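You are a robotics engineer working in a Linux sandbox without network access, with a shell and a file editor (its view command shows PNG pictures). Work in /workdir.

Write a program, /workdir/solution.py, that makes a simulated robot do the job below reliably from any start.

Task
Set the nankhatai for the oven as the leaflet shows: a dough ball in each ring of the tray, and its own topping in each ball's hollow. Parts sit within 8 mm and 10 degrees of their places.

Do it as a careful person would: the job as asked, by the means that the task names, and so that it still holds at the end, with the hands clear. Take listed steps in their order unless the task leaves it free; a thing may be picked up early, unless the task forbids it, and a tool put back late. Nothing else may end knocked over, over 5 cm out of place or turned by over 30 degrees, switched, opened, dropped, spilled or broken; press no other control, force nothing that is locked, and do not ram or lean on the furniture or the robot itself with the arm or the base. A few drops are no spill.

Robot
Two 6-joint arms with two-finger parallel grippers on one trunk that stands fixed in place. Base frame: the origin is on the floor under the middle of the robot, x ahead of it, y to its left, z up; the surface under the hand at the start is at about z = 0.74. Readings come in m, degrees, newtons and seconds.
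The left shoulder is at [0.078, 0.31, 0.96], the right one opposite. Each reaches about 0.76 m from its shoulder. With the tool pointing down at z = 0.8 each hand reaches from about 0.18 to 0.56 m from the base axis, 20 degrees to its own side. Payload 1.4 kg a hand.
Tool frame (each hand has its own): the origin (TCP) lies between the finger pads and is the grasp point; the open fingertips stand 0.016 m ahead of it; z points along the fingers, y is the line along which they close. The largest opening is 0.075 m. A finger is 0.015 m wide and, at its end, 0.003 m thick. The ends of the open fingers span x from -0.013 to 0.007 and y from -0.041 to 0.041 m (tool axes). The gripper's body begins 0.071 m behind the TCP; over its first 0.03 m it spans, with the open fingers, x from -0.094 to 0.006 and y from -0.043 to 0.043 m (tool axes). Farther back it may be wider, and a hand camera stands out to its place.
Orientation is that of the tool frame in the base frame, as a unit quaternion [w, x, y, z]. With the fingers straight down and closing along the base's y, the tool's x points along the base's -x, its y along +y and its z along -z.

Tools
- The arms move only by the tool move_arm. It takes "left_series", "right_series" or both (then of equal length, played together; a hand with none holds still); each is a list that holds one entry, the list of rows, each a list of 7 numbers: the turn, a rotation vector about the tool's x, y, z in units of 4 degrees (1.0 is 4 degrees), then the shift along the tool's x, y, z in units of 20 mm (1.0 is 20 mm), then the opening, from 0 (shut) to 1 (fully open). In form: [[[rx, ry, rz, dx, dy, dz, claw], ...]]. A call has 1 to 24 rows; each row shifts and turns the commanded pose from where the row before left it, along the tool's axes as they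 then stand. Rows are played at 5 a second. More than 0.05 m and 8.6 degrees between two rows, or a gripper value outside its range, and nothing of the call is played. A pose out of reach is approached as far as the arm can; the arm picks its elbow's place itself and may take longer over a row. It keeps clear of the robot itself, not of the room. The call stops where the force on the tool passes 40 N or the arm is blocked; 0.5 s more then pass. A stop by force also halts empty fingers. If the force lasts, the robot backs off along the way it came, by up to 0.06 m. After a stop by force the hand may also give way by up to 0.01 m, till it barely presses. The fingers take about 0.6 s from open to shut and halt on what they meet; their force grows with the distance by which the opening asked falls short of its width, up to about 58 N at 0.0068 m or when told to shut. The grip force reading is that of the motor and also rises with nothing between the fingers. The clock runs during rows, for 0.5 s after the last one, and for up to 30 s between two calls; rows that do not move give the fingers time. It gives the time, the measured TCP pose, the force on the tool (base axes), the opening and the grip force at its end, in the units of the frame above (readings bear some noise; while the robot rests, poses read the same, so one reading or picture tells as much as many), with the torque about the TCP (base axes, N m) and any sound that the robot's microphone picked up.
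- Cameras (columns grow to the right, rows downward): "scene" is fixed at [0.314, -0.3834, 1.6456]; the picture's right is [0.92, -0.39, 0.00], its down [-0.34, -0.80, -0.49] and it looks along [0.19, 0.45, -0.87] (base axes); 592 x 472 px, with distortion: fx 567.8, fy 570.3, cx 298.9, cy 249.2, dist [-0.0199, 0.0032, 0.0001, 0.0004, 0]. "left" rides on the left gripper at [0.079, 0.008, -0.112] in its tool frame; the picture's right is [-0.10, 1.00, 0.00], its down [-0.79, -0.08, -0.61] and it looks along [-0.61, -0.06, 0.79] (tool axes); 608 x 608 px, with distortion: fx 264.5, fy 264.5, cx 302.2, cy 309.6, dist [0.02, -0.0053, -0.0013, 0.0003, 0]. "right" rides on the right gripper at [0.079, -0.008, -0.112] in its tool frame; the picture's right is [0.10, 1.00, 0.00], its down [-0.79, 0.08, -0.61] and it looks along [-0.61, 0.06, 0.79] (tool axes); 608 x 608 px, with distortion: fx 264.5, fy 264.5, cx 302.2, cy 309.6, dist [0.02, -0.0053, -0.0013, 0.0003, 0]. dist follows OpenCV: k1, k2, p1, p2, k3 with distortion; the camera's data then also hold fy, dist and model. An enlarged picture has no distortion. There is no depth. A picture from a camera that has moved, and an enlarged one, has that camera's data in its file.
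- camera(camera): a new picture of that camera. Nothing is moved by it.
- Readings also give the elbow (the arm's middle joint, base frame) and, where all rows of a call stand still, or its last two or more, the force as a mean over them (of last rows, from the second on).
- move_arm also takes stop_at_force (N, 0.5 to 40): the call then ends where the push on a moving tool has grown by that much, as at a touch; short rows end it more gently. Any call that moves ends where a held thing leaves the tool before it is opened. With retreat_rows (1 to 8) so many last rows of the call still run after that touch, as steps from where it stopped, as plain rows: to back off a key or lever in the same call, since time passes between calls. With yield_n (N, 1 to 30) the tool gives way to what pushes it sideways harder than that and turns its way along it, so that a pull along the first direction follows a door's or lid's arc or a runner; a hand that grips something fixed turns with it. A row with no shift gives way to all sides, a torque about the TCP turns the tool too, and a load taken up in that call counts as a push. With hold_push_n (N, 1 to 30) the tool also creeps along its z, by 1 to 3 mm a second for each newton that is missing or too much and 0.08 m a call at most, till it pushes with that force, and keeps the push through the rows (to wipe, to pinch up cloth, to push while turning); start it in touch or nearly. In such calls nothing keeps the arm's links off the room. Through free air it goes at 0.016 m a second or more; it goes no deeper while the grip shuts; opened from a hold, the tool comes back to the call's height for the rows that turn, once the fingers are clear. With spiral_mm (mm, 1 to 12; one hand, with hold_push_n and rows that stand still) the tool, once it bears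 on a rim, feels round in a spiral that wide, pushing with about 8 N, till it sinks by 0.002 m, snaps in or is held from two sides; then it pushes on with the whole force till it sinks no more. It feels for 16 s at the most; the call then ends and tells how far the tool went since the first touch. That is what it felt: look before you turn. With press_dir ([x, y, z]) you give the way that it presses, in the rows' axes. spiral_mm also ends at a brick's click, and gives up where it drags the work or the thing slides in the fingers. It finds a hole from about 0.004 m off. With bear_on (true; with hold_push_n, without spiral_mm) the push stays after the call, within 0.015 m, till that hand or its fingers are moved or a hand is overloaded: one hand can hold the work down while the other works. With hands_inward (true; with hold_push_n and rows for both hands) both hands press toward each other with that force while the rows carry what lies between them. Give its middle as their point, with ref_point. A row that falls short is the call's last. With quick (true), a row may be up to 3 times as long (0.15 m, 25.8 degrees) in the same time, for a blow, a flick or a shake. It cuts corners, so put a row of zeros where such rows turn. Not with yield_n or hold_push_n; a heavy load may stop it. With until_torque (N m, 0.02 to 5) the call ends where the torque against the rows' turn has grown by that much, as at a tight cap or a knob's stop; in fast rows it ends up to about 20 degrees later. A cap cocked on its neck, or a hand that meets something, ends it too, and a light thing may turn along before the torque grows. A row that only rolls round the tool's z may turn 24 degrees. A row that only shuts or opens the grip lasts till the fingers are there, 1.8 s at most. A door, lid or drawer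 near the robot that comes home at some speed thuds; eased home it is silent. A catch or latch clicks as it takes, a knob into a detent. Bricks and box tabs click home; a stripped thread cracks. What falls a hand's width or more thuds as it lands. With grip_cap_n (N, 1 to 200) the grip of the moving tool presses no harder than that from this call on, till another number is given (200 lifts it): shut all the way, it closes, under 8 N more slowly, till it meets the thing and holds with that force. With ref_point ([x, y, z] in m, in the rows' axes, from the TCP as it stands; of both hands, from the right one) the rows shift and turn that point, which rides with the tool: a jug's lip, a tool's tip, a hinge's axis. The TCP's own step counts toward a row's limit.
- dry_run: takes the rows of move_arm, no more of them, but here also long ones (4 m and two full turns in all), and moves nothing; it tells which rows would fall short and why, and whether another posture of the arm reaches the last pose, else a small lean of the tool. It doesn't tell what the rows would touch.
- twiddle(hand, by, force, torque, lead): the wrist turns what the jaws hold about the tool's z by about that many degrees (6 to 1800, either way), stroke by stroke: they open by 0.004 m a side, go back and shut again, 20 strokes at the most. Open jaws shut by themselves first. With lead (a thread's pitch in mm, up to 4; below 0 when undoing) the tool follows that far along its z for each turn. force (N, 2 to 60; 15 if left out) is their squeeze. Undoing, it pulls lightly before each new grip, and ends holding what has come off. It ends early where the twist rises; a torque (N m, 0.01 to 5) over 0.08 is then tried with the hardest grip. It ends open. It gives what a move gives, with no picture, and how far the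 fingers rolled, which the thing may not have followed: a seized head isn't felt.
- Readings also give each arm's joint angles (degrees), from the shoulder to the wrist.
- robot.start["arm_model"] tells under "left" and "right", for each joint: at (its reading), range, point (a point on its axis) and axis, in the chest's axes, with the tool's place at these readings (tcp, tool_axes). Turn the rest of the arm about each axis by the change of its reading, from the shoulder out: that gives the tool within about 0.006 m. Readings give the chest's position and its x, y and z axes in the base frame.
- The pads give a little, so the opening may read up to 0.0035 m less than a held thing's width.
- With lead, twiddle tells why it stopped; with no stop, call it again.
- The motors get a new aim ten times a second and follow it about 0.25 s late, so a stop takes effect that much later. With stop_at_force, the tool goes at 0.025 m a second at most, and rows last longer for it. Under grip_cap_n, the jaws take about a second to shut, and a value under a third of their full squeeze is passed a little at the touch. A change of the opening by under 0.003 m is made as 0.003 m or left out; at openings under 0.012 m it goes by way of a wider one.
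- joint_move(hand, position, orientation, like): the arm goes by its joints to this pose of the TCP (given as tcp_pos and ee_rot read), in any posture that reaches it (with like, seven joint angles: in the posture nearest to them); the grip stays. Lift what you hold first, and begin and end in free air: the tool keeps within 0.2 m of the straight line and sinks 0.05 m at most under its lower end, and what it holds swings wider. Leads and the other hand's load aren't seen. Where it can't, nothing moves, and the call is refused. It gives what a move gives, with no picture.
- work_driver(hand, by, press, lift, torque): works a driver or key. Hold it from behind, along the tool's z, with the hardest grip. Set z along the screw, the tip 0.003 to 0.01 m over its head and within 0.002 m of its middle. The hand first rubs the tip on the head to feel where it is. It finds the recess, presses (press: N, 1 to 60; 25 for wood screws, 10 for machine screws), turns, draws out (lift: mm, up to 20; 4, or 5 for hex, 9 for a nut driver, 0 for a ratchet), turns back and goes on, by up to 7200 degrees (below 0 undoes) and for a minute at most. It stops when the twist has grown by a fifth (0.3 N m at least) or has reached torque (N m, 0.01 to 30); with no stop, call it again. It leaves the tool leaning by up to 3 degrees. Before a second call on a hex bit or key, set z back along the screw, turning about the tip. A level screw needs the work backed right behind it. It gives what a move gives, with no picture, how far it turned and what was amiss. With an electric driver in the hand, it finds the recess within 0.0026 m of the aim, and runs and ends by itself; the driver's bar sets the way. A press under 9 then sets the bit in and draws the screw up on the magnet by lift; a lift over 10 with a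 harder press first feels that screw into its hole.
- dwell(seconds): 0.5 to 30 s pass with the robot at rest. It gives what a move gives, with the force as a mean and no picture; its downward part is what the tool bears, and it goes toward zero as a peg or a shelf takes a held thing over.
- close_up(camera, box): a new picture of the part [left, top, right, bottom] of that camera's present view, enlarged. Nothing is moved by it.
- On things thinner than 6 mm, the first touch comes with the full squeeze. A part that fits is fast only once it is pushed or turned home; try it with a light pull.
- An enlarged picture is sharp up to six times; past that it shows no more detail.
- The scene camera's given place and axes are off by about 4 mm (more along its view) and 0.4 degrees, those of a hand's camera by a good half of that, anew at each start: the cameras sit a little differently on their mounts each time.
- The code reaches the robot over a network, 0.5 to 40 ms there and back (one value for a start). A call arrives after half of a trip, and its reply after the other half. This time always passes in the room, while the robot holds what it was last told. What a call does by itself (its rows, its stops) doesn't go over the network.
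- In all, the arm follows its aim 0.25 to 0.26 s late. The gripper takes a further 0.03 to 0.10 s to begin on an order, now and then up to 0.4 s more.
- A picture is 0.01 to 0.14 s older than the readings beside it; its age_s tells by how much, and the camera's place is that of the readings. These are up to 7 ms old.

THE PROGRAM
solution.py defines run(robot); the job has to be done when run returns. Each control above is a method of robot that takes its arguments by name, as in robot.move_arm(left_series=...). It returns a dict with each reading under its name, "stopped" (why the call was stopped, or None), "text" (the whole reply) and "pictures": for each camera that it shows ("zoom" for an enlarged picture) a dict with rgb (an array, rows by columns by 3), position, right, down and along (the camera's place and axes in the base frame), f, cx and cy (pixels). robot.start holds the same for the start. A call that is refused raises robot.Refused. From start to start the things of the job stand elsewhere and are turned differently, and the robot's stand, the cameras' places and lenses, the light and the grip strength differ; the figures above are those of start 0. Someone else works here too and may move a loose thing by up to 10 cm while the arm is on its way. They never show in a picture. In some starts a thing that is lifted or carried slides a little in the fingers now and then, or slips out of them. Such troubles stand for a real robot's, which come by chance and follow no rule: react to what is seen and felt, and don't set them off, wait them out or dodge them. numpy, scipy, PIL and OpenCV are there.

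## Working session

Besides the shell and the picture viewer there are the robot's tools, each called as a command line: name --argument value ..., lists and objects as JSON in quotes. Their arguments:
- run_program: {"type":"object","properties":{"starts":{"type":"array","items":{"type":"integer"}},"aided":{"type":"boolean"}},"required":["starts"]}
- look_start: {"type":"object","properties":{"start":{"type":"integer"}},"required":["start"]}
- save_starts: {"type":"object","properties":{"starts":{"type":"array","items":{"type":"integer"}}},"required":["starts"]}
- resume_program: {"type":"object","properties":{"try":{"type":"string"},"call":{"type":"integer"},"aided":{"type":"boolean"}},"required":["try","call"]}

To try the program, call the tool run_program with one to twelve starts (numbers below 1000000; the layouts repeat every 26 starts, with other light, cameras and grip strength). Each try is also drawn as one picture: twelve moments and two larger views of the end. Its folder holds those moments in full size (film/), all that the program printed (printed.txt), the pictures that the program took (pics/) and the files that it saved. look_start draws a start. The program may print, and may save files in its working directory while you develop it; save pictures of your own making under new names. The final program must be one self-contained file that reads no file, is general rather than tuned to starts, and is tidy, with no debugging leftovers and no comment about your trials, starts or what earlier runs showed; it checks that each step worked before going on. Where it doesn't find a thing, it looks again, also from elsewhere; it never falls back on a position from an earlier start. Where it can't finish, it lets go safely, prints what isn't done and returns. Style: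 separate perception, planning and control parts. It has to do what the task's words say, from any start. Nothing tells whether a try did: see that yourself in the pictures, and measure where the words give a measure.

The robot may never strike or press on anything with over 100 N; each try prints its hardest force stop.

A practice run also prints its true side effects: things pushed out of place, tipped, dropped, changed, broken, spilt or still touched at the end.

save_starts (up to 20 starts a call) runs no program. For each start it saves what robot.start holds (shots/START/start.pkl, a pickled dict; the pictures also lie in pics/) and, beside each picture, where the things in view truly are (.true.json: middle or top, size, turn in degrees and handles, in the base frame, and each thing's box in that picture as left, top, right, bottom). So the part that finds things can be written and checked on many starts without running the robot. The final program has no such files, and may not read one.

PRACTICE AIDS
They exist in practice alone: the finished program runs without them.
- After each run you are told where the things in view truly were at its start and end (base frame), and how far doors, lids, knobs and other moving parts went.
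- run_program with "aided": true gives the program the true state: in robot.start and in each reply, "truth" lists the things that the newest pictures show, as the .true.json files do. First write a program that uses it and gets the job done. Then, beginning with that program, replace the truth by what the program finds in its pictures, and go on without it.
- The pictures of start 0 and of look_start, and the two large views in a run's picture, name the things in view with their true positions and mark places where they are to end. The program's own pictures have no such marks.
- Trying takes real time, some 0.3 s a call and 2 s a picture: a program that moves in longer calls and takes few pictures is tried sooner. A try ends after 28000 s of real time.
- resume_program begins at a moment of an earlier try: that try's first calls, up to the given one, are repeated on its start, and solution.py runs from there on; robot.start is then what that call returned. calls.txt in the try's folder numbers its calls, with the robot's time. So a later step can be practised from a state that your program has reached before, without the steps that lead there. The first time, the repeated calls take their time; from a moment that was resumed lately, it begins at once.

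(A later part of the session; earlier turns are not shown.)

run_program --starts '[133,143,131,111]' --aided true

```text
start 133: the program ran to its end; ended at 904 s after 596 calls; force stops 0; side effects: bt top6 broken; bt top7 broken; picture: runs/033_start133/film.png
truly, at the start (base frame, m): lined oven tray middle [0.547, 0.12, 0.746], turned -89.0 degrees; cardamom dough ball middle [0.535, 0.421, 0.756], turned -90.0 degrees; whole almond middle [0.507, -0.142, 0.752], turned 55.0 degrees; cardamom dough ball middle [0.593, 0.333, 0.756], turned 11.0 degrees; whole almond middle [0.594, -0.152, 0.752], turned 146.0 degrees; cardamom dough ball middle [0.473, 0.51, 0.756], turned 2.0 degrees; whole almond middle [0.61, -0.113, 0.752], turned 166.0 degrees; rose dough ball middle [0.471, 0.341, 0.756], turned 69.0 degrees; candied cherry middle [0.431, -0.204, 0.755], turned 36.0 degrees; rose dough ball middle [0.535, 0.495, 0.756], turned -90.0 degrees; candied cherry middle [0.528, -0.069, 0.755], turned -11.0 degrees; rose dough ball middle [0.631, 0.408, 0.756], turned -108.0 degrees; candied cherry middle [0.437, -0.255, 0.747], turned 160.0 degrees; cocoa dough ball middle [0.623, 0.497, 0.756], turned -40.0 degrees; pistachio kernel middle [0.506, -0.287, 0.745], turned -1.0 degrees; cocoa dough ball middle [0.415, 0.413, 0.755], turned 135.0 degrees
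truly, at the end (base frame, m): lined oven tray middle [0.547, 0.12, 0.746], turned -89.0 degrees; cardamom dough ball middle [0.535, 0.421, 0.756], turned -90.0 degrees; whole almond middle [0.508, -0.145, 0.752], turned 49.0 degrees; cardamom dough ball middle [0.593, 0.333, 0.756], turned 11.0 degrees; whole almond middle [0.596, -0.154, 0.752], turned 147.0 degrees; cardamom dough ball middle [0.473, 0.51, 0.756], turned 2.0 degrees; whole almond middle [0.571, -0.085, 0.752], turned 164.0 degrees; rose dough ball middle [0.471, 0.341, 0.756], turned 69.0 degrees; candied cherry middle [0.434, -0.208, 0.755], turned 37.0 degrees; rose dough ball middle [0.535, 0.495, 0.756], turned -90.0 degrees; candied cherry middle [0.53, -0.072, 0.755], turned -10.0 degrees; rose dough ball middle [0.631, 0.408, 0.756], turned -108.0 degrees; candied cherry middle [0.439, -0.259, 0.747], turned 151.0 degrees; cocoa dough ball middle [0.623, 0.497, 0.756], turned -40.0 degrees; pistachio kernel middle [0.511, -0.281, 0.745], turned -2.0 degrees; cocoa dough ball middle [0.415, 0.413, 0.755], turned 135.0 degrees

start 143: the program ran to its end; ended at 718 s after 467 calls; force stops 0; side effects: bt top6 broken; picture: runs/033_start143/film.png
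truly, at the start (base frame, m): lined oven tray middle [0.52, 0.221, 0.746], turned -90.0 degrees; cardamom dough ball middle [0.548, 0.52, 0.756], turned -84.0 degrees; whole almond middle [0.462, -0.066, 0.752], turned 9.0 degrees; cardamom dough ball middle [0.629, 0.454, 0.756], turned -84.0 degrees; whole almond middle [0.433, -0.003, 0.752], turned 99.0 degrees; cardamom dough ball middle [0.529, 0.595, 0.756], turned -115.0 degrees; whole almond middle [0.604, -0.016, 0.752], turned -132.0 degrees; rose dough ball middle [0.444, 0.435, 0.756], turned -154.0 degrees; candied cherry middle [0.539, -0.124, 0.755], turned -167.0 degrees; rose dough ball middle [0.429, 0.524, 0.756], turned -4.0 degrees; candied cherry middle [0.5, -0.105, 0.755], turned -78.0 degrees; rose dough ball middle [0.622, 0.528, 0.756], turned -84.0 degrees; candied cherry middle [0.558, -0.048, 0.755], turned 143.0 degrees; cocoa dough ball middle [0.615, 0.601, 0.756], turned -84.0 degrees; pistachio kernel middle [0.372, -0.125, 0.745], turned 86.0 degrees; cocoa dough ball middle [0.491, 0.52, 0.756], turned 8.0 degrees
truly, at the end (base frame, m): lined oven tray middle [0.52, 0.221, 0.746], turned -90.0 degrees; cardamom dough ball middle [0.548, 0.52, 0.756], turned -84.0 degrees; whole almond middle [0.462, -0.066, 0.752], turned 9.0 degrees; cardamom dough ball middle [0.629, 0.454, 0.756], turned -84.0 degrees; whole almond middle [0.433, -0.003, 0.752], turned 99.0 degrees; cardamom dough ball middle [0.529, 0.595, 0.756], turned -115.0 degrees; whole almond middle [0.603, -0.015, 0.752], turned -130.0 degrees; rose dough ball middle [0.444, 0.435, 0.756], turned -154.0 degrees; candied cherry middle [0.539, -0.124, 0.755], turned -167.0 degrees; rose dough ball middle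 [0.429, 0.524, 0.756], turned -4.0 degrees; candied cherry middle [0.5, -0.105, 0.755], turned -78.0 degrees; rose dough ball middle [0.622, 0.528, 0.756], turned -84.0 degrees; candied cherry middle [0.558, -0.048, 0.755], turned 143.0 degrees; cocoa dough ball middle [0.615, 0.601, 0.756], turned -84.0 degrees; pistachio kernel middle [0.371, -0.125, 0.745], turned 86.0 degrees; cocoa dough ball middle [0.491, 0.52, 0.756], turned 8.0 degrees

start 131: the program ran to its end; ended at 462 s after 251 calls; force stops 0; side effects: none; picture: runs/033_start131/film.png
truly, at the start (base frame, m): lined oven tray middle [0.532, 0.087, 0.746], turned -90.0 degrees; cardamom dough ball middle [0.538, 0.388, 0.756], turned -93.0 degrees; whole almond middle [0.627, -0.129, 0.746], turned -72.0 degrees; cardamom dough ball middle [0.609, 0.311, 0.756], turned -93.0 degrees; whole almond middle [0.462, -0.116, 0.752], turned 84.0 degrees; cardamom dough ball middle [0.468, 0.465, 0.756], turned -93.0 degrees; whole almond middle [0.423, -0.157, 0.744], turned 96.0 degrees; rose dough ball middle [0.462, 0.283, 0.756], turned -165.0 degrees; candied cherry middle [0.437, -0.192, 0.755], turned -11.0 degrees; rose dough ball middle [0.542, 0.462, 0.756], turned -93.0 degrees; candied cherry middle [0.435, -0.239, 0.755], turned 5.0 degrees; rose dough ball middle [0.626, 0.394, 0.756], turned -87.0 degrees; candied cherry middle [0.511, -0.276, 0.755], turned 30.0 degrees; cocoa dough ball middle [0.615, 0.459, 0.756], turned -93.0 degrees; pistachio kernel middle [0.465, -0.295, 0.753], turned -55.0 degrees; cocoa dough ball middle [0.439, 0.404, 0.756], turned 19.0 degrees
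truly, at the end (base frame, m): lined oven tray middle [0.532, 0.087, 0.746], turned -90.0 degrees; cardamom dough ball middle [0.538, 0.388, 0.756], turned -93.0 degrees; whole almond middle [0.641, -0.127, 0.744], turned -86.0 degrees; cardamom dough ball middle [0.609, 0.311, 0.756], turned -93.0 degrees; whole almond middle [0.471, -0.102, 0.752], turned 85.0 degrees; cardamom dough ball middle [0.468, 0.465, 0.756], turned -93.0 degrees; whole almond middle [0.423, -0.157, 0.744], turned 96.0 degrees; rose dough ball middle [0.462, 0.283, 0.756], turned -165.0 degrees; candied cherry middle [0.447, -0.179, 0.755], turned -10.0 degrees; rose dough ball middle [0.542, 0.462, 0.756], turned -93.0 degrees; candied cherry middle [0.446, -0.226, 0.755], turned 6.0 degrees; rose dough ball middle [0.626, 0.394, 0.756], turned -87.0 degrees; candied cherry middle [0.523, -0.261, 0.755], turned 30.0 degrees; cocoa dough ball middle [0.615, 0.459, 0.756], turned -93.0 degrees; pistachio kernel middle [0.448, -0.316, 0.745], turned -32.0 degrees; cocoa dough ball middle [0.439, 0.404, 0.756], turned 19.0 degrees

start 111: the program ran to its end; ended at 888 s after 592 calls; force stops 0; side effects: bt top7 broken; bt top8 broken; picture: runs/033_start111/film.png
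truly, at the start (base frame, m): lined oven tray middle [0.55, 0.078, 0.746], turned -178.0 degrees; cardamom dough ball middle [0.481, 0.433, 0.756], turned 158.0 degrees; whole almond middle [0.569, -0.255, 0.752], turned 116.0 degrees; cardamom dough ball middle [0.586, 0.288, 0.756], turned -54.0 degrees; whole almond middle [0.619, -0.249, 0.752], turned -131.0 degrees; cardamom dough ball middle [0.653, 0.284, 0.756], turned -95.0 degrees; whole almond middle [0.593, -0.116, 0.752], turned 56.0 degrees; rose dough ball middle [0.427, 0.308, 0.755], turned 176.0 degrees; candied cherry middle [0.5, -0.151, 0.755], turned 118.0 degrees; rose dough ball middle [0.553, 0.443, 0.756], turned -93.0 degrees; rose dough ball middle [0.596, 0.356, 0.756], turned -114.0 degrees; candied cherry middle [0.652, -0.19, 0.747], turned -63.0 degrees; cocoa dough ball middle [0.627, 0.439, 0.756], turned -93.0 degrees; pistachio kernel middle [0.405, -0.294, 0.746], turned 61.0 degrees; cocoa dough ball middle [0.506, 0.332, 0.756], turned -5.0 degrees; pistachio kernel middle [0.471, -0.1, 0.745], turned 152.0 degrees
truly, at the end (base frame, m): lined oven tray middle [0.55, 0.078, 0.746], turned -178.0 degrees; cardamom dough ball middle [0.481, 0.433, 0.756], turned 158.0 degrees; whole almond middle [0.571, -0.251, 0.752], turned 117.0 degrees; cardamom dough ball middle [0.586, 0.288, 0.756], turned -54.0 degrees; whole almond middle [0.62, -0.246, 0.752], turned -130.0 degrees; cardamom dough ball middle [0.653, 0.284, 0.756], turned -95.0 degrees; whole almond middle [0.594, -0.113, 0.752], turned 56.0 degrees; rose dough ball middle [0.427, 0.308, 0.755], turned 176.0 degrees; candied cherry middle [0.502, -0.147, 0.755], turned 118.0 degrees; rose dough ball middle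 [0.553, 0.443, 0.756], turned -93.0 degrees; candied cherry middle [0.509, -0.299, 0.755], turned 166.0 degrees; rose dough ball middle [0.596, 0.356, 0.756], turned -114.0 degrees; candied cherry middle [0.652, -0.19, 0.747], turned -63.0 degrees; cocoa dough ball middle [0.627, 0.439, 0.756], turned -93.0 degrees; pistachio kernel middle [0.406, -0.294, 0.746], turned 63.0 degrees; cocoa dough ball middle [0.506, 0.332, 0.756], turned -5.0 degrees
```

```bash
cd /workdir; for f in runs/033_*/trace.txt; do echo $f; grep -E "EXP|\] G " $f | sed 's/^\[[0-9]* [0-9]*s\] //; s/N\//\//g; s/s / /g' ; done
```

```text
runs/033_start111/trace.txt
EXP pistachio 11.4 [ 478.0 -100.7  745.0] t180 yaw152 risk 0.16
G shut cap 2 10.6/2.2/1.3 10.1/4.9/1.6 7.4/33.0/2.5 9.0/1.7/1.4 8.6/3.0/2.0s
G shut cap 3 7.4/24.8/1.5 7.4/25.6/1.7 6.7/47.2/1.9 7.8/2.1/1.5 6.1/50.1/1.7s
G shut cap 4 6.7/6.0/2.0 6.9/4.7/1.8 6.9/5.7/1.7 5.8/51.1/1.7 6.1/18.4/1.9s
G po cap 3 0.7:11.0/0.3/1.2 0.7:8.6/0.1/1.5 0.8:10.7/0.1/1.1 1.0:10.6/0.1/1.2 1.0:9.1/0.0/1.3 1.1:11.4/6.3/1.7 1.4:8.6/0.5/1.3 1.5:10.7/0.1/1.6 1.6:9.4/0.1/1.1 1.8:10.2/0.0/1.8 2.3:8.2/18.1/1.5 2.3:9.1/4.5/1.4 2.9:8.2/9.4/1.5 2.9:8.5/6.5/1.5 check 0.0/5.3/2.0s
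G po cap 4 0.5:12.2/0.1/1.6 0.7:11.4/0.0/1.5 0.8:10.2/0.0/1.5 0.8:8.5/0.0/1.4 1.7:10.1/0.0/1.7 1.7:10.2/0.1/2.0 2.1:8.3/0.1/1.5 2.3:10.4/0.0/1.8 2.4:8.6/0.1/1.2 2.5:7.4/0.1/1.4 2.5:7.0/0.7/1.7 2.6:9.9/0.0/1.8 2.6:9.8/0.1/2.3 2.6:9.1/0.1/1.9 check 0.0/28.4/1.9s
G dent cap 6 0.0/29.4/2.1 check 0.0/0.1/1.8 0.0/9.8/1.9s
G dent cap 8 0.0/0.0/1.5 check 0.0/0.0/2.0 0.0/8.6/2.2s
G dent cap 10 0.0/9.6/2.1 check 0.0/29.8/2.1 0.0/9.8/1.9s
G dent cap 13 1.0/0.1/1.6 check 0.6/0.3/1.9 0.0/0.1/1.5s
G dent cap 16 0.0/4.8/2.0 check 0.0/29.7/1.8 0.0/29.7/2.1s
G dent cap 20 0.0/34.9/1.3 check 0.0/0.0/1.8 0.2/0.0/1.5s
EXP pistachio 11.4 [ 522.0 -222.8  753.0] t0 yaw167 risk 0.14
G shut cap 2 7.5/33.8/2.8 6.7/45.6/1.5 6.7/21.1/1.8 8.2/2.2/1.5 6.6/47.4/1.5s
G shut cap 3 6.1/50.9/1.8 7.0/5.4/1.6 7.0/4.9/1.7 5.8/51.1/1.5 5.8/50.5/1.7s
G shut cap 4 6.7/6.8/2.5 6.7/7.6/1.7 6.6/6.3/1.9 6.7/6.0/2.4 6.2/17.1/2.0s
G po cap 3 0.5:9.0/0.1/1.1 0.6:11.0/0.0/1.8 0.8:10.1/0.2/1.5 1.0:10.2/0.0/1.4 1.0:10.2/0.1/1.3 1.0:10.2/0.1/1.1 1.3:10.4/0.0/1.1 1.4:10.4/0.0/0.9 1.5:7.4/1.2/1.3 1.8:10.2/0.0/1.8 2.1:8.3/0.0/1.4 2.2:9.0/0.0/1.2 2.4:8.0/0.0/1.5 3.0:6.9/5.0/1.7 check 6.9/4.8/2.0s
G po cap 4 0.5:10.9/0.3/1.6 0.7:9.9/0.0/1.1 0.9:9.0/0.0/1.5 1.1:9.8/0.1/1.4 1.6:7.7/0.1/1.2 1.7:10.6/0.1/1.3 1.7:9.1/0.0/1.1 1.7:10.2/0.1/1.6 1.9:10.2/0.1/1.1 2.2:10.2/0.0/1.5 2.4:10.2/0.6/1.3 2.4:9.4/0.0/2.3 2.4:9.4/0.0/1.9 2.8:9.1/0.1/1.7 check 6.7/6.7/2.4s
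G dent cap 6 5.6/50.9/1.7 check 6.6/6.6/1.8 6.6/6.9/2.2s
G dent cap 8 6.2/10.6/2.2 check 6.6/6.8/2.9 6.6/5.6/2.1s
G dent cap 10 6.2/11.6/2.7 check 5.3/50.4/1.9 6.6/6.8/2.2s
G dent cap 13 6.1/15.3/2.2 check 6.6/6.5/2.3 6.6/5.8/2.1s
G dent cap 16 5.9/17.4/2.2 check 5.4/50.2/1.4 6.4/7.0/2.3s
G dent cap 20 5.8/22.4/2.4 check 6.4/6.0/2.0 6.6/5.8/2.5s
EXP pistachio 20.2 [ 414.6 -296.3  745.8] t76 yaw61 risk 0.68
G shut cap 2 18.4/5.8/2.5 19.7/1.5/1.4 18.7/5.2/1.9 18.7/5.4/1.4 18.4/7.5/1.4s
G shut cap 3 18.6/5.5/1.9 18.7/5.5/1.3 18.6/6.7/1.8 17.9/17.8/1.7 18.2/18.3/1.7s
G shut cap 4 18.6/7.2/1.7 18.6/5.4/1.6 19.2/3.1/1.8 18.6/6.7/1.3 19.2/3.0/1.6s
G po cap 3 0.5:18.6/6.2/1.4 0.6:20.5/0.0/1.5 0.9:19.7/1.2/1.3 1.0:18.7/4.9/1.6 1.1:19.4/3.2/1.6s! 1.3:18.6/9.5/1.4 1.6:18.6/5.8/1.2 1.8:19.2/3.0/1.1 1.9:18.6/6.5/1.7 1.9:18.4/7.9/1.8 2.3:19.0/3.9/1.1 2.4:18.9/4.1/1.7 2.4:19.4/2.2/1.4 2.6:19.0/4.0/1.3 check 18.9/4.4/1.3s
G po cap 4 0.4:21.0/0.1/1.6 0.4:21.0/0.1/1.1 0.7:18.9/4.8/1.3 0.8:18.9/4.4/1.1 0.8:18.6/7.1/1.4 1.0:18.4/7.6/1.1 1.5:18.6/5.7/1.1 1.7:18.7/4.9/1.2 2.1:19.4/2.3/1.1 2.5:19.0/4.0/1.5 2.6:18.9/4.6/1.5 2.8:18.6/6.8/1.7 2.9:19.0/3.0/1.4 2.9:18.4/8.3/1.3 check 18.6/6.2/1.7s
G dent cap 6 18.6/6.7/2.1 check 19.0/3.3/1.5 19.0/4.1/1.1s
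G dent cap 8 18.1/11.2/1.4 check 19.5/2.1/1.4 18.6/5.4/1.5s
G dent cap 10 18.2/9.1/1.7 check 18.4/7.4/2.4 19.0/3.2/1.3s
G dent cap 13 18.2/10.4/1.4 check 19.0/3.9/1.8 18.9/4.3/1.3s
G dent cap 16 17.9/12.7/1.5 check 18.6/6.8/2.0 18.6/5.9/1.7s
G dent cap 20 17.8/18.7/1.3 check 19.2/3.2/1.4 18.6/6.7/1.5s
EXP almond 13.8 [ 629.6 -245.6  752.5] t0 yaw-131 risk 0.26
G shut cap 2 13.1/3.3/1.9 13.6/1.4/1.5 13.3/2.8/1.4 13.1/5.4/1.9 13.0/5.9/2.5s
G shut cap 3 13.4/2.1/1.6 13.1/3.9/1.4 13.0/6.1/1.9 13.4/1.9/1.3 13.1/5.9/1.9s
G shut cap 4 13.0/5.9/2.0 13.0/5.7/2.0 13.0/5.7/1.8 13.0/6.2/2.5 13.1/5.1/1.7s
G po cap 3 0.4:13.4/2.6/1.5 0.5:13.1/3.5/1.6 0.5:13.1/4.5/1.3 0.7:13.4/2.3/1.3 0.7:13.0/10.5/1.3 1.0:12.3/43.1/2.0 1.2:13.0/11.8/1.1 1.8:13.0/5.3/1.5 2.0:13.0/6.0/1.8 2.1:13.0/6.1/2.1 2.2:13.4/1.9/1.5 2.3:13.0/7.9/1.4 2.9:13.4/2.4/1.5 2.9:12.6/23.3/1.4 check 13.0/5.9/2.3s
G po cap 4 0.3:14.1/0.1/1.3 0.4:13.4/2.0/1.4 0.4:13.1/3.9/1.6 0.5:13.6/1.8/1.2 0.5:14.6/0.1/1.1 0.5:13.8/0.9/1.3 0.5:13.4/3.1/1.4 0.7:13.1/4.0/1.2 0.9:13.1/4.9/2.3s! 1.0:13.1/5.4/1.6 1.3:13.1/4.9/1.2 1.9:13.0/6.2/2.1 2.0:13.0/6.7/1.8 3.0:13.0/9.5/1.2 check 13.0/5.6/1.5s
runs/033_start131/trace.txt
EXP pistachio 11.4 [ 466.5 -303.3  753.0] t0 yaw-54 risk 0.14
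G shut cap 2 7.4/32.8/2.7 0.0/22.5/1.9 0.0/0.0/2.0 0.0/28.0/1.7 0.2/0.0/2.1s
G shut cap 3 0.9/0.0/1.5 0.0/0.1/1.7 0.0/10.8/1.9 0.0/28.6/1.8 0.0/9.9/1.9s
G shut cap 4 0.0/0.1/1.5 0.0/28.5/1.9 0.0/29.2/1.9 0.0/0.0/1.7 0.0/10.1/2.0s
G po cap 3 0.7:11.0/0.0/1.1 0.7:11.0/0.1/2.0 0.8:11.0/0.0/1.2 1.0:10.3/0.1/0.9 1.0:9.4/0.1/1.3 1.1:10.3/0.1/1.4 1.4:8.7/0.0/1.3 1.5:10.8/0.0/1.5 1.6:7.4/0.0/1.1 1.8:9.2/0.1/1.8 2.3:9.2/0.0/1.8 2.3:8.5/0.1/1.1 2.9:6.9/0.1/1.5 2.9:8.0/0.1/2.1 check 0.0/0.1/1.7s
G po cap 4 0.5:11.0/0.1/1.2 0.7:11.0/0.1/1.3 0.8:9.9/0.0/1.3 0.8:11.0/0.0/1.1 1.7:7.8/0.0/1.1 1.7:7.8/0.1/1.3 2.1:7.8/0.1/1.5 2.3:9.7/0.0/1.5 2.4:7.6/0.1/1.1 2.5:9.9/0.2/1.8 2.5:9.7/0.1/2.2 2.6:8.7/0.1/2.3 2.6:7.6/0.0/1.5 2.6:8.5/0.1/1.9 check 0.0/19.3/1.9s
G dent cap 6 0.0/3.0/2.1 check 0.0/23.0/1.8 0.0/0.1/1.7s
G dent cap 8 0.0/0.0/1.5 check 0.0/29.3/2.0 0.0/0.1/1.9s
G dent cap 10 0.0/9.3/2.1 check 0.0/29.0/2.1 0.0/9.5/1.9s
G dent cap 13 0.0/0.1/1.7 check 0.0/0.2/1.9 0.0/28.5/1.7s
G dent cap 16 0.0/9.8/1.9 check 0.0/0.1/1.6 0.0/10.3/2.3s
G dent cap 20 0.0/0.1/1.3 check 0.0/0.0/1.7 0.0/0.1/1.5s
runs/033_start133/trace.txt
EXP pistachio 11.4 [642.3 -67.8 745.0] t180 yaw-118 risk 0.44
G shut cap 2 10.9/1.3/1.4 10.2/3.7/1.5 10.2/6.0/1.8 10.6/3.3/1.6 7.7/33.5/2.0s
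G shut cap 3 7.7/6.4/1.7 7.0/20.9/1.6 6.7/6.9/2.6 6.4/19.3/1.6 7.0/4.6/1.8s
G shut cap 4 5.4/52.3/1.6 5.1/6.9/2.2 5.1/7.0/2.3 5.1/7.4/2.1 5.4/6.1/1.8s
G po cap 3 0.7:8.6/0.0/1.2 0.7:10.6/0.1/1.6 0.8:11.5/0.1/1.3 1.0:10.6/0.1/1.2 1.0:10.2/0.8/2.1 1.1:10.2/0.1/1.5 1.4:10.2/0.1/2.0 1.5:10.2/0.1/1.6 1.6:10.2/0.1/0.9 1.8:9.0/0.0/1.8 2.3:8.0/0.2/1.5 2.3:9.9/0.1/1.1 2.9:7.7/0.0/1.3 2.9:9.3/0.1/2.3 check 5.1/6.1/2.5s
G po cap 4 0.5:14.1/1.7/1.2 0.7:10.9/0.0/1.3 0.8:10.6/0.0/1.1 0.8:11.5/0.0/1.5 1.7:8.6/0.0/1.0 1.7:9.0/0.1/1.6 2.1:7.7/0.0/1.6 2.3:9.3/0.1/2.1 2.4:8.3/0.1/1.9 2.5:9.0/0.0/1.9 2.5:7.0/0.1/1.4 2.6:9.0/0.0/2.3 2.6:8.0/0.1/1.6 2.6:9.3/0.1/1.9 check 5.4/4.6/1.6s
G dent cap 6 5.1/8.6/2.7 check 4.5/52.6/1.6 9.3/6.8/1.6s
G dent cap 8 7.0/25.2/1.4 check 7.0/21.5/1.8 6.1/46.2/2.0s
G dent cap 10 5.1/12.5/2.5 check 5.8/7.2/2.5 5.4/5.3/2.3s
G dent cap 13 5.1/14.7/2.1 check 5.4/5.9/2.5 5.1/6.7/2.3s
G dent cap 16 4.8/18.7/2.4 check 4.2/53.1/1.6 4.8/5.8/2.5s
G dent cap 20 3.8/23.4/2.1 check 3.5/53.0/1.8 4.8/6.2/2.5s
EXP pistachio 11.4 [ 509.9 -286.5  745.0] t0 yaw-1 risk 0.11
G shut cap 2 9.0/43.1/1.9 8.0/17.1/1.5 7.7/19.8/1.7 7.7/23.4/1.3 6.4/34.6/2.0s
G shut cap 3 6.7/25.0/1.7 7.0/20.0/1.5 8.0/1.9/1.6 5.4/48.9/2.0 5.1/53.1/1.7s
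G shut cap 4 5.8/6.1/2.3 4.5/53.2/1.7 5.4/6.3/2.5 5.4/7.6/2.4 5.4/7.5/2.4s
G po cap 3 0.5:11.5/0.0/1.1 0.6:11.5/0.1/1.1 0.8:10.2/0.0/1.5 1.0:9.0/0.0/1.5 1.0:10.6/0.1/1.8 1.0:9.6/0.0/1.3 1.3:9.9/0.0/1.9 1.4:9.6/0.1/1.2 1.5:10.2/0.2/1.7 1.8:8.3/0.1/1.4 2.1:9.6/0.0/1.9 2.2:9.0/0.0/1.4 2.4:8.0/0.1/1.4 3.0:8.3/0.1/2.3 check 5.4/6.6/2.5s
G po cap 4 0.5:9.0/0.2/1.6 0.7:9.9/0.1/1.1 0.9:10.9/0.0/1.6 1.1:8.0/0.0/1.4 1.6:11.2/0.0/1.9 1.7:10.2/0.1/1.6 1.7:10.2/0.0/1.2 1.7:9.9/0.1/1.4 1.9:10.2/0.0/1.7 2.2:10.2/0.1/1.4 2.4:9.3/0.1/2.1 2.4:9.0/0.0/2.1 2.4:10.2/0.0/1.4 2.8:8.6/0.0/1.6 check 5.4/6.3/2.5s
G dent cap 6 5.4/7.5/2.5 check 5.8/4.5/1.8 4.5/52.8/1.6s
G dent cap 8 5.1/11.5/1.8 check 5.4/6.7/2.7 5.8/4.9/1.6s
G dent cap 10 4.8/12.9/2.3 check 4.2/53.4/1.9 5.1/6.3/2.2s
G dent cap 13 4.8/13.5/2.5 check 5.1/6.5/2.3 5.1/5.4/1.6s
G dent cap 16 4.5/18.1/2.3 check 5.1/7.2/2.1 5.1/5.2/1.8s
G dent cap 20 4.5/20.6/2.0 check 5.8/2.6/1.6 5.8/2.5/2.0s
EXP pistachio 20.2 [ 476.2 -191.4  753.0] t0 yaw-54 risk 0.71
G shut cap 2 19.2/2.8/2.0 19.5/1.5/1.4 18.2/11.7/1.8 18.9/4.7/1.2 18.9/4.7/1.8s
G shut cap 3 18.6/5.9/2.5 18.6/5.1/1.4 19.2/3.2/2.0 18.6/6.6/1.6 18.6/6.2/2.5s
G shut cap 4 18.6/5.7/1.8 19.2/3.3/1.6 18.9/4.2/1.7 18.6/7.5/1.3 19.2/3.3/1.5s
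G po cap 3 0.5:20.2/0.1/1.1 0.6:18.9/4.2/1.7 0.9:18.6/7.2/1.1 1.0:18.2/8.1/1.3 1.1:18.6/6.6/1.5 1.3:18.6/5.8/1.3 1.6:19.2/2.5/1.2 1.8:18.6/6.6/1.5s! 1.9:18.6/5.5/1.6 1.9:18.2/7.4/1.7 2.3:19.2/3.3/1.1 2.4:18.6/6.9/1.9 2.4:18.2/8.3/1.1 2.6:18.9/3.5/1.5 check 18.9/4.6/1.3s
G po cap 4 0.4:20.8/0.2/1.5 0.4:20.8/0.0/1.1 0.7:18.9/5.2/1.3 0.8:18.6/5.0/1.1 0.8:18.2/7.8/1.4 1.0:18.2/8.1/1.2 1.5:18.2/9.0/1.2 1.7:18.6/6.4/1.2 2.1:18.6/6.2/1.2 2.5:19.2/3.3/1.4 2.6:18.6/6.8/1.7 2.8:18.2/8.6/1.8 2.9:18.6/6.0/1.3 2.9:18.6/6.1/1.3 check 18.6/5.3/1.7s
G dent cap 6 18.6/6.6/1.9 check 18.6/5.9/1.6 18.6/5.7/1.4s
G dent cap 8 18.6/5.2/1.4 check 18.2/7.5/1.2 18.6/6.8/1.6s
G dent cap 10 18.2/8.3/1.5 check 18.2/8.2/1.7 18.6/6.5/1.5s
G dent cap 13 18.2/10.1/1.3 check 18.9/4.2/1.7 19.5/2.5/1.3s
G dent cap 16 17.9/13.1/1.5 check 18.6/7.0/1.9 18.6/6.1/1.7s
G dent cap 20 17.9/16.1/1.8 check 18.6/6.8/1.4 18.6/6.7/1.6s
EXP almond 13.8 [ 509.3 -141.1  752.5] t0 yaw56 risk 0.17
G shut cap 2 13.4/1.2/1.9 13.4/3.3/1.7 13.1/5.9/2.1 13.4/2.8/1.1 13.8/1.1/1.7s
G shut cap 3 13.1/6.9/1.5 13.4/1.5/1.3 13.1/4.1/1.1 13.1/5.0/1.6 13.4/1.6/1.2s
G shut cap 4 13.1/6.2/2.3 12.5/25.5/1.6 13.1/6.4/1.9 13.1/6.6/2.3 12.5/26.3/1.7s
G po cap 3 0.4:13.4/2.0/1.6 0.5:13.4/0.6/1.4 0.5:13.1/3.1/1.4 0.7:13.1/4.6/1.2 0.7:12.8/8.8/1.3 1.0:13.1/5.3/1.5 1.2:13.4/2.3/1.2 1.8:12.2/52.7/2.6s! 2.0:12.8/9.6/1.2 2.1:13.1/3.7/1.2 2.2:12.8/9.2/1.4 2.3:13.1/6.8/1.4 2.9:13.4/2.2/1.3 2.9:12.8/8.5/1.3 check 13.1/5.6/2.5s
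G po cap 4 0.3:14.1/0.1/1.4 0.4:13.4/2.8/1.4 0.4:13.1/3.9/1.6 0.5:14.4/0.1/1.0 0.5:13.4/1.5/1.2 0.5:13.1/3.4/1.6 0.5:14.1/0.1/1.4 0.7:13.4/1.7/1.0 0.9:12.8/11.3/1.4 1.0:12.8/9.7/1.6 1.3:13.4/2.7/1.1 1.9:13.1/5.8/2.4 2.0:13.1/6.5/1.9 3.0:13.1/6.3/1.9 check 13.1/5.6/1.6s
runs/033_start143/trace.txt
EXP pistachio 11.4 [480.3 -43.1 753.0] t0 yaw-157 risk 0.15
G shut cap 2 0.0/14.3/2.4 0.0/30.0/2.0 0.0/9.5/2.1 0.0/8.1/1.6 0.0/10.2/2.1s
G shut cap 3 0.0/10.0/1.8 0.0/29.8/1.9 0.0/10.6/2.2 0.0/0.0/1.7 0.0/29.7/2.0s
G shut cap 4 0.0/0.1/1.5 0.0/0.1/2.0 0.0/29.4/1.9 1.0/0.1/1.5 0.0/32.0/1.9s
G po cap 3 0.7:10.9/0.1/1.2 0.7:10.9/0.0/1.5 0.8:10.1/0.0/1.4 1.0:8.0/0.2/1.1 1.0:10.9/0.0/1.4 1.1:8.0/0.0/1.5 1.4:10.9/0.1/1.4 1.5:10.9/0.0/2.2 1.6:8.0/0.0/1.2 1.8:9.8/0.1/1.3 2.3:9.8/0.0/1.4 2.3:7.7/0.2/1.1 2.9:9.1/0.0/2.1 2.9:8.8/0.0/2.2 check 0.0/14.7/2.0s
G po cap 4 0.5:10.9/0.0/1.3 0.7:10.1/0.0/1.5 0.8:10.1/0.1/1.3 0.8:10.9/0.0/1.1 1.7:8.0/0.1/1.1 1.7:10.9/0.1/2.0 2.1:10.1/0.0/1.4 2.3:8.4/0.0/2.0 2.4:9.1/0.1/1.8 2.5:10.1/0.1/1.3 2.5:8.8/0.0/1.3 2.6:9.5/0.1/1.5 2.6:7.3/0.1/1.7 2.6:9.1/0.0/1.9 check 0.0/26.8/1.9s
G dent cap 6 0.0/29.8/2.1 check 0.0/30.0/2.1 0.0/10.1/2.0s
G dent cap 8 0.0/18.3/1.5 check 0.0/28.9/2.0 0.0/9.9/2.1s
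G dent cap 10 0.0/8.9/1.9 check 0.0/29.8/2.1 0.0/0.0/1.9s
G dent cap 13 0.0/0.1/1.7 check 0.3/0.0/2.0 0.0/5.2/1.5s
G dent cap 16 0.0/9.9/2.0 check 0.0/0.1/1.5 0.0/10.0/2.0s
G dent cap 20 0.0/40.4/1.5 check 0.0/0.0/1.8 1.0/0.1/1.5s
EXP pistachio 20.2 [ 372.7 -134.7  745.0] t180 yaw86 risk 0.65
G shut cap 2 18.5/5.5/2.7 19.2/2.9/1.3 19.6/2.1/1.5 18.5/5.7/1.4 18.5/7.9/1.3s
G shut cap 3 18.9/3.2/1.6 19.2/2.3/1.3 18.5/6.2/1.8 19.2/3.2/1.3 18.9/3.8/1.7s
G shut cap 4 18.5/6.6/1.7 18.2/7.6/1.8 18.5/5.2/1.7 18.2/7.6/1.8 19.2/3.0/1.7s
G po cap 3 0.5:19.9/0.1/1.1 0.6:20.3/0.0/1.1 0.8:18.9/3.1/1.5 1.0:19.2/1.8/1.3 1.0:18.5/5.5/1.4 1.0:18.2/7.4/1.3 1.3:18.5/5.7/1.4 1.4:19.2/3.1/1.1 1.5:19.6/1.7/1.2 1.8:18.5/0.1/2.0 2.1:17.8/0.0/1.2 2.2:16.8/0.1/1.3 2.4:18.2/0.0/1.4 3.0:17.1/0.1/1.7 check 15.7/3.5/2.0s
G po cap 4 0.5:18.9/0.0/1.5 0.7:18.9/0.1/1.2 0.9:19.9/0.0/1.5 1.1:17.8/0.0/1.3 1.6:19.9/0.0/1.3 1.7:19.9/0.1/1.7 1.7:18.9/0.0/1.2 1.7:17.8/0.1/1.5 1.9:16.8/0.5/1.4 2.2:17.8/0.0/1.3 2.4:16.8/0.7/1.2 2.4:18.9/0.0/1.7 2.4:17.8/0.1/1.4 2.8:17.1/0.2/1.7 check 15.7/3.3/1.8s
G dent cap 6 15.7/4.2/1.9 check 16.1/2.4/1.8 15.4/6.7/1.7s
G dent cap 8 15.4/5.6/1.8 check 15.4/5.4/2.1 15.4/5.8/2.3s
G dent cap 10 14.7/12.7/2.2 check 15.7/4.2/1.9 15.7/4.3/1.8s
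G dent cap 13 15.0/10.8/2.1 check 15.7/3.5/1.8 15.7/4.2/1.7s
G dent cap 16 14.7/12.6/1.8 check 15.7/4.1/1.5 16.1/2.4/1.8s
G dent cap 20 14.7/16.4/1.9 check 15.4/5.9/2.2 15.7/3.0/1.9s
EXP almond 13.8 [605.6 -25.3 752.5] t0 yaw-132 risk 0.29
G shut cap 2 13.6/1.9/2.0 13.3/3.5/1.3 13.6/1.6/1.7 12.9/5.9/1.9 12.9/5.1/1.5s
G shut cap 3 12.9/5.6/2.5 13.6/2.4/1.3 13.3/4.0/1.7 12.9/5.7/1.6 13.6/2.1/1.6s
G shut cap 4 12.9/5.6/2.2 12.9/6.4/2.0 12.6/25.3/1.5 12.9/5.6/1.9 12.9/6.0/2.3s
G po cap 3 0.5:12.9/5.0/1.1 0.6:13.6/1.6/1.6 0.9:12.9/11.1/1.3 1.0:12.9/6.1/1.6 1.1:13.6/1.9/1.3 1.3:12.3/44.3/1.8s! 1.6:12.6/23.8/1.2 1.8:13.3/3.5/1.1 1.9:12.6/24.9/1.6 1.9:13.3/3.8/1.3 2.3:12.9/6.3/2.2 2.4:13.6/2.8/1.7 2.4:13.3/3.5/1.1 2.6:12.9/4.9/1.4 check 13.6/1.4/1.1s
G po cap 4 0.4:13.3/3.7/1.4 0.4:13.6/1.1/0.9 0.7:12.9/7.1/1.4 0.8:12.9/5.3/1.1 0.8:14.0/0.1/1.4 1.0:12.9/11.8/1.1 1.5:13.3/2.5/1.2 1.7:12.6/17.3/2.1 2.1:12.9/8.1/1.1 2.5:12.6/25.2/1.6 2.6:12.9/6.0/2.2 2.8:12.9/9.4/1.3 2.9:12.9/5.7/1.9 2.9:12.6/25.5/1.4 check 12.9/6.3/2.2s
```

```bash
cd /workdir; ls; cat build.sh; wc -l src/*.py; cat src/g_control.py
```

```text
__pycache__
build.sh
dev
mont.py
pics
runs
shots
solution.py
src
src_bak_026
src_bak_029
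src_bak_030
src_bak_031
src_bak_032
start0
stats.py
viz
#!/bin/bash
# usage: build.sh [extra files appended]
cd /workdir; cat src/*.py "$@" > solution.py; python -m py_compile solution.py && wc -l solution.py
   120 src/a_base.py
    78 src/b_shapes.py
   129 src/c_model.py
   208 src/d_percept.py
   268 src/d_percept2.py
   150 src/d_percept3.py
   212 src/e_world.py
   137 src/f_plan.py
   297 src/f_plan2.py
   180 src/g_control.py
   444 src/h_job.py
  2223 total


# ======================================================================================
# Control
# ======================================================================================

ROW_TURN, ROW_SHIFT, MOST_ROWS = 4 * DEG, 20 * MM, 24
JOINT_FRICTION = DEG * np.array([0.2, 0.7, 0.35, 0.25, 0.28, 0.22])     # by how much a sliding joint trails its aim
LAST_STRETCH = DEG * np.array([0, 1.5, -1.6, 0.95, 0, 0])       # a short way down on which no lifting joint sticks
MOST_DROOP = 2.5 * DEG
TOUCH = 2.8                 # newtons of upward force that tell that the hand has come down on something
SLIP = "left the tool"      # in the reason for a stop when a held thing seems to slip; on soft things it may be untrue
SHORT = "out of reach"      # in a reply when the arm has only come near a row's pose


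class Arm:
    """Moves one arm so that its fingers really get where they are sent, and works its camera."""

    def __init__(self, robot, side):
        self.robot, self.side = robot, side
        self.model = ArmModel(side)
        self.play = np.zeros(6)             # which side of its gear play each joint lies on
        self.way = np.zeros(6)              # which way each joint was last driven
        self.droop = np.zeros(6)            # reading less aim, apart from friction
        self.adrift = False                 # whether the robot's commanded pose may differ from the aim
        self.claw = 1.0
        self.load = NO_LOAD
        self.cast = None
        self.joints = None
        self._lens = Picture(robot.start["pictures"][side])
        self._read(robot.start)
        self.aim = self.joints

    @property
    def pose(self):
        return self.model.tool_pose(self.joints, self.play)

    @property
    def camera_pose(self):
        return self.model.camera_pose(self.joints, self.play)

    def picture(self):
        return Picture(self.robot.camera(camera=self.side)["pictures"][self.side], self.camera_pose, self.cast)

    def view(self):
        return TableView(self.picture(), self.model.mount, self.opening, self.load)

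    def outline(self, kind, centre):
        """The outline of a part that shows near this place in an enlarged picture, or None."""
        self._lens.pose = self.camera_pose
        pixels = self._lens.project(centre + (SHAPES[kind].radius + 10 * MM) * np.vstack([np.eye(3), -np.eye(3)]))
        middle, size = self._lens.project(centre), self._lens.rgb.shape[0]
        half = np.clip(abs(pixels - middle).max(), size / 12, size / 2)
        middle = np.clip(middle, half, size - half)
        reply = self.robot.close_up(camera=self.side, box=[int(edge) for edge in np.r_[middle - half, middle + half]])
        return trace_outline(Picture(reply["pictures"]["zoom"], self.camera_pose, self.cast), kind, centre)

    def set_opening(self, opening):
        """Sets the fingers in one stroke. They go by whole millimetres and make up for any rest with a hard squeeze,
        so they are asked for what they will read when they bear lightly on something."""
        for _ in range(3):
            steps = round((opening - self.opening) / MM)
            self.claw = float(np.clip((self.opening + (steps + 0.25) * MM) / OPEN, 0, 1))
            self._send([self.aim])
            if abs(self.opening - opening) < 3 * MM:
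                break

    def travel(self, goal, terrain, opening=None):
        """Goes to a pose over everything on the table, and changes the opening on the way. Whether it got there."""
        points = hand_points(self.opening, self.load)
        if opening is not None:
            self.claw = float(min(opening / OPEN, 1))
            points = np.vstack([points, finger_points(opening)])
        arrived = self._follow(lambda detour: plan_travel(self.model, self.pose, goal, terrain, points, detour))
        if arrived and self.adrift:
            self._anchor()
        return arrived

    def rise(self, terrain):
        """Goes straight up until the hand is free to travel."""
        goal = hover_over(self.pose, terrain, hand_points(self.opening, self.load))
        return self._follow(lambda _: plan_glide(self.model, self.pose, goal, self.play), still=0)

    def settle(self, goal, sideways, above, below):
        """Brings the fingertips down to a pose, again and again until they are within slowly widening bounds."""
        target, droop, high = apply(goal, FINGERTIP), self.droop, np.inf
        for slack in np.linspace(1, 2, 8):
            joints = self.model.joints_for(goal, self.play)
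            if abs(joints[0] - self.joints[0]) < 0.3 * DEG:     # the wrist makes small steps sideways better
                joints[0] = self.joints[0]
            tips = apply(self.model.tool_pose(joints + 1e-4 * np.eye(6) * [0, 1, 1, 1, 1, 0], self.play), FINGERTIP)
            slopes = (tips - tips[0]).T / 1e-4
            steer = np.linalg.pinv(slopes, 0.01)
            joints = joints + steer @ (target - tips[0])
            stretch = LAST_STRETCH - steer @ (slopes @ LAST_STRETCH + 6 * MM * UP)
            path = plan_glide(self.model, self.pose, self.model.tool_pose(joints - stretch, self.play), self.play)
            stop = self._drive([*path[:-1], joints - stretch, joints - stretch, joints - stretch / 2, joints])
            if stop and (len(self.load) or SLIP not in stop):
                break
            miss = apply(self.pose, FINGERTIP) - target
            if length(miss[:2]) < slack * sideways and -below < miss[2] / slack < above:
                return True
            if miss[2] > 3 * MM and miss[2] > 0.8 * high > 2 * MM and self.lift > TOUCH:
                break
            high = miss[2]
        self.droop = droop
        return False

    def _follow(self, plan, still=2):
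        """Drives along a planned way in free air; plans again after a slip, and one detour after another stop."""
        detour = False
        for _ in range(12):
            stop = self._drive(plan(detour), still)
            if not stop:
                return True
            if SLIP not in stop:
                if detour:
                    break
                detour = True
        return False

    def _drive(self, path, still=2):
        """Drives the joint readings along a path, aiming ahead of each by its friction. Gives the reason for a stop."""
        before, aim, aims = self.joints, self.aim, []
        driven = np.zeros(6, bool)
        for joints in path:
            moving = abs(joints - before) > 0.06 * DEG
            self.way = np.where(moving, np.sign(joints - before), self.way)
            lead = JOINT_FRICTION * self.way - self.droop
            aim = np.where(moving, np.clip(joints + lead, *JOINT_LIMITS), aim)
            before, driven = np.where(moving, aim - lead, before), driven | moving
            aims.append(aim)
        stop = self._send(aims + [aim] * still)
        if still and not stop:
            lag = driven * (self.joints - before)
            self.adrift |= abs(lag).max() > 3 * DEG
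            self.droop = np.clip(self.droop + 0.35 * lag, -MOST_DROOP, MOST_DROOP)
        return stop

    def _send(self, aims):
        """Plays the rows that take the commanded pose through these joint aims. Gives the reason for a stop."""
        rows, pose = [], self.model.forward(self.aim)
        for goal in self.model.forward(np.array(aims)):
            extent = difference(pose, goal)
            parts = int(max(length(extent[:3]) / 0.045, length(extent[3:]) / (8 * DEG))) + 1
            for _ in range(parts):
                shift, twist = (extent / parts).reshape(2, 3) @ pose[:3, :3]
                rows.append([*map(float, twist / ROW_TURN), *map(float, shift / ROW_SHIFT), self.claw])
                pose = nudged(pose, extent / parts)
        for first in range(0, len(rows), MOST_ROWS):
            reply = self.robot.move_arm(**{self.side + "_series": [rows[first:first + MOST_ROWS]]})
            self._read(reply)
            if reply["stopped"] or SHORT in reply["text"]:
                self.aim, self.adrift = self.joints - (0 if reply["stopped"] else self.droop), True
                return reply["stopped"] or SHORT
        self.aim = aims[-1]
        return None

    def _anchor(self):
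        """Rows only add to the commanded pose, which a stop changes. This sets it to the aim outright."""
        pose = self.model.forward(self.aim)
        *xyz, w = Rotation.from_matrix(pose[:3, :3]).as_quat().tolist()
        with suppress(self.robot.Refused):
            reply = self.robot.joint_move(hand=self.side, position=pose[:3, 3].tolist(), orientation=[w, *xyz],
                                          like=np.insert(self.aim / DEG, 2, 0).tolist())
            self._read(reply)
            self.adrift = bool(reply["stopped"])

    def _read(self, reply):
        """Takes in a reply; the tool's pose refines the coarsely rounded joint angles."""
        joints = DEG * np.array(reply[self.side + "_joint angles"], float)[[0, 1, 3, 4, 5, 6]]
        w, *xyz = reply[self.side + "_ee_rot"]
        read = frame(Rotation.from_quat([*xyz, w]).as_matrix(), reply[self.side + "_tcp_pos"])
        pose, weights = self.model.forward(joints), np.array([5, 5, 5, 0.8, 0.8, 0.8])
        slopes = (difference(pose, self.model.forward(joints + 1e-4 * np.eye(6))) * weights).T / 1e-4
        joints = joints + np.linalg.solve(slopes.T @ slopes + np.eye(6), slopes.T @ (difference(pose, read) * weights))
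        if self.joints is not None:
            self.play = np.clip(self.play + (joints - self.joints) / GEAR_PLAY, -1, 1)
        self.joints, self.clock, self.lift = joints, reply["clock"], reply[self.side + "_wrist_force"][2]
        self.opening, self.grip_force = reply[self.side + "_grip_width"], reply[self.side + "_grip_force"]
```

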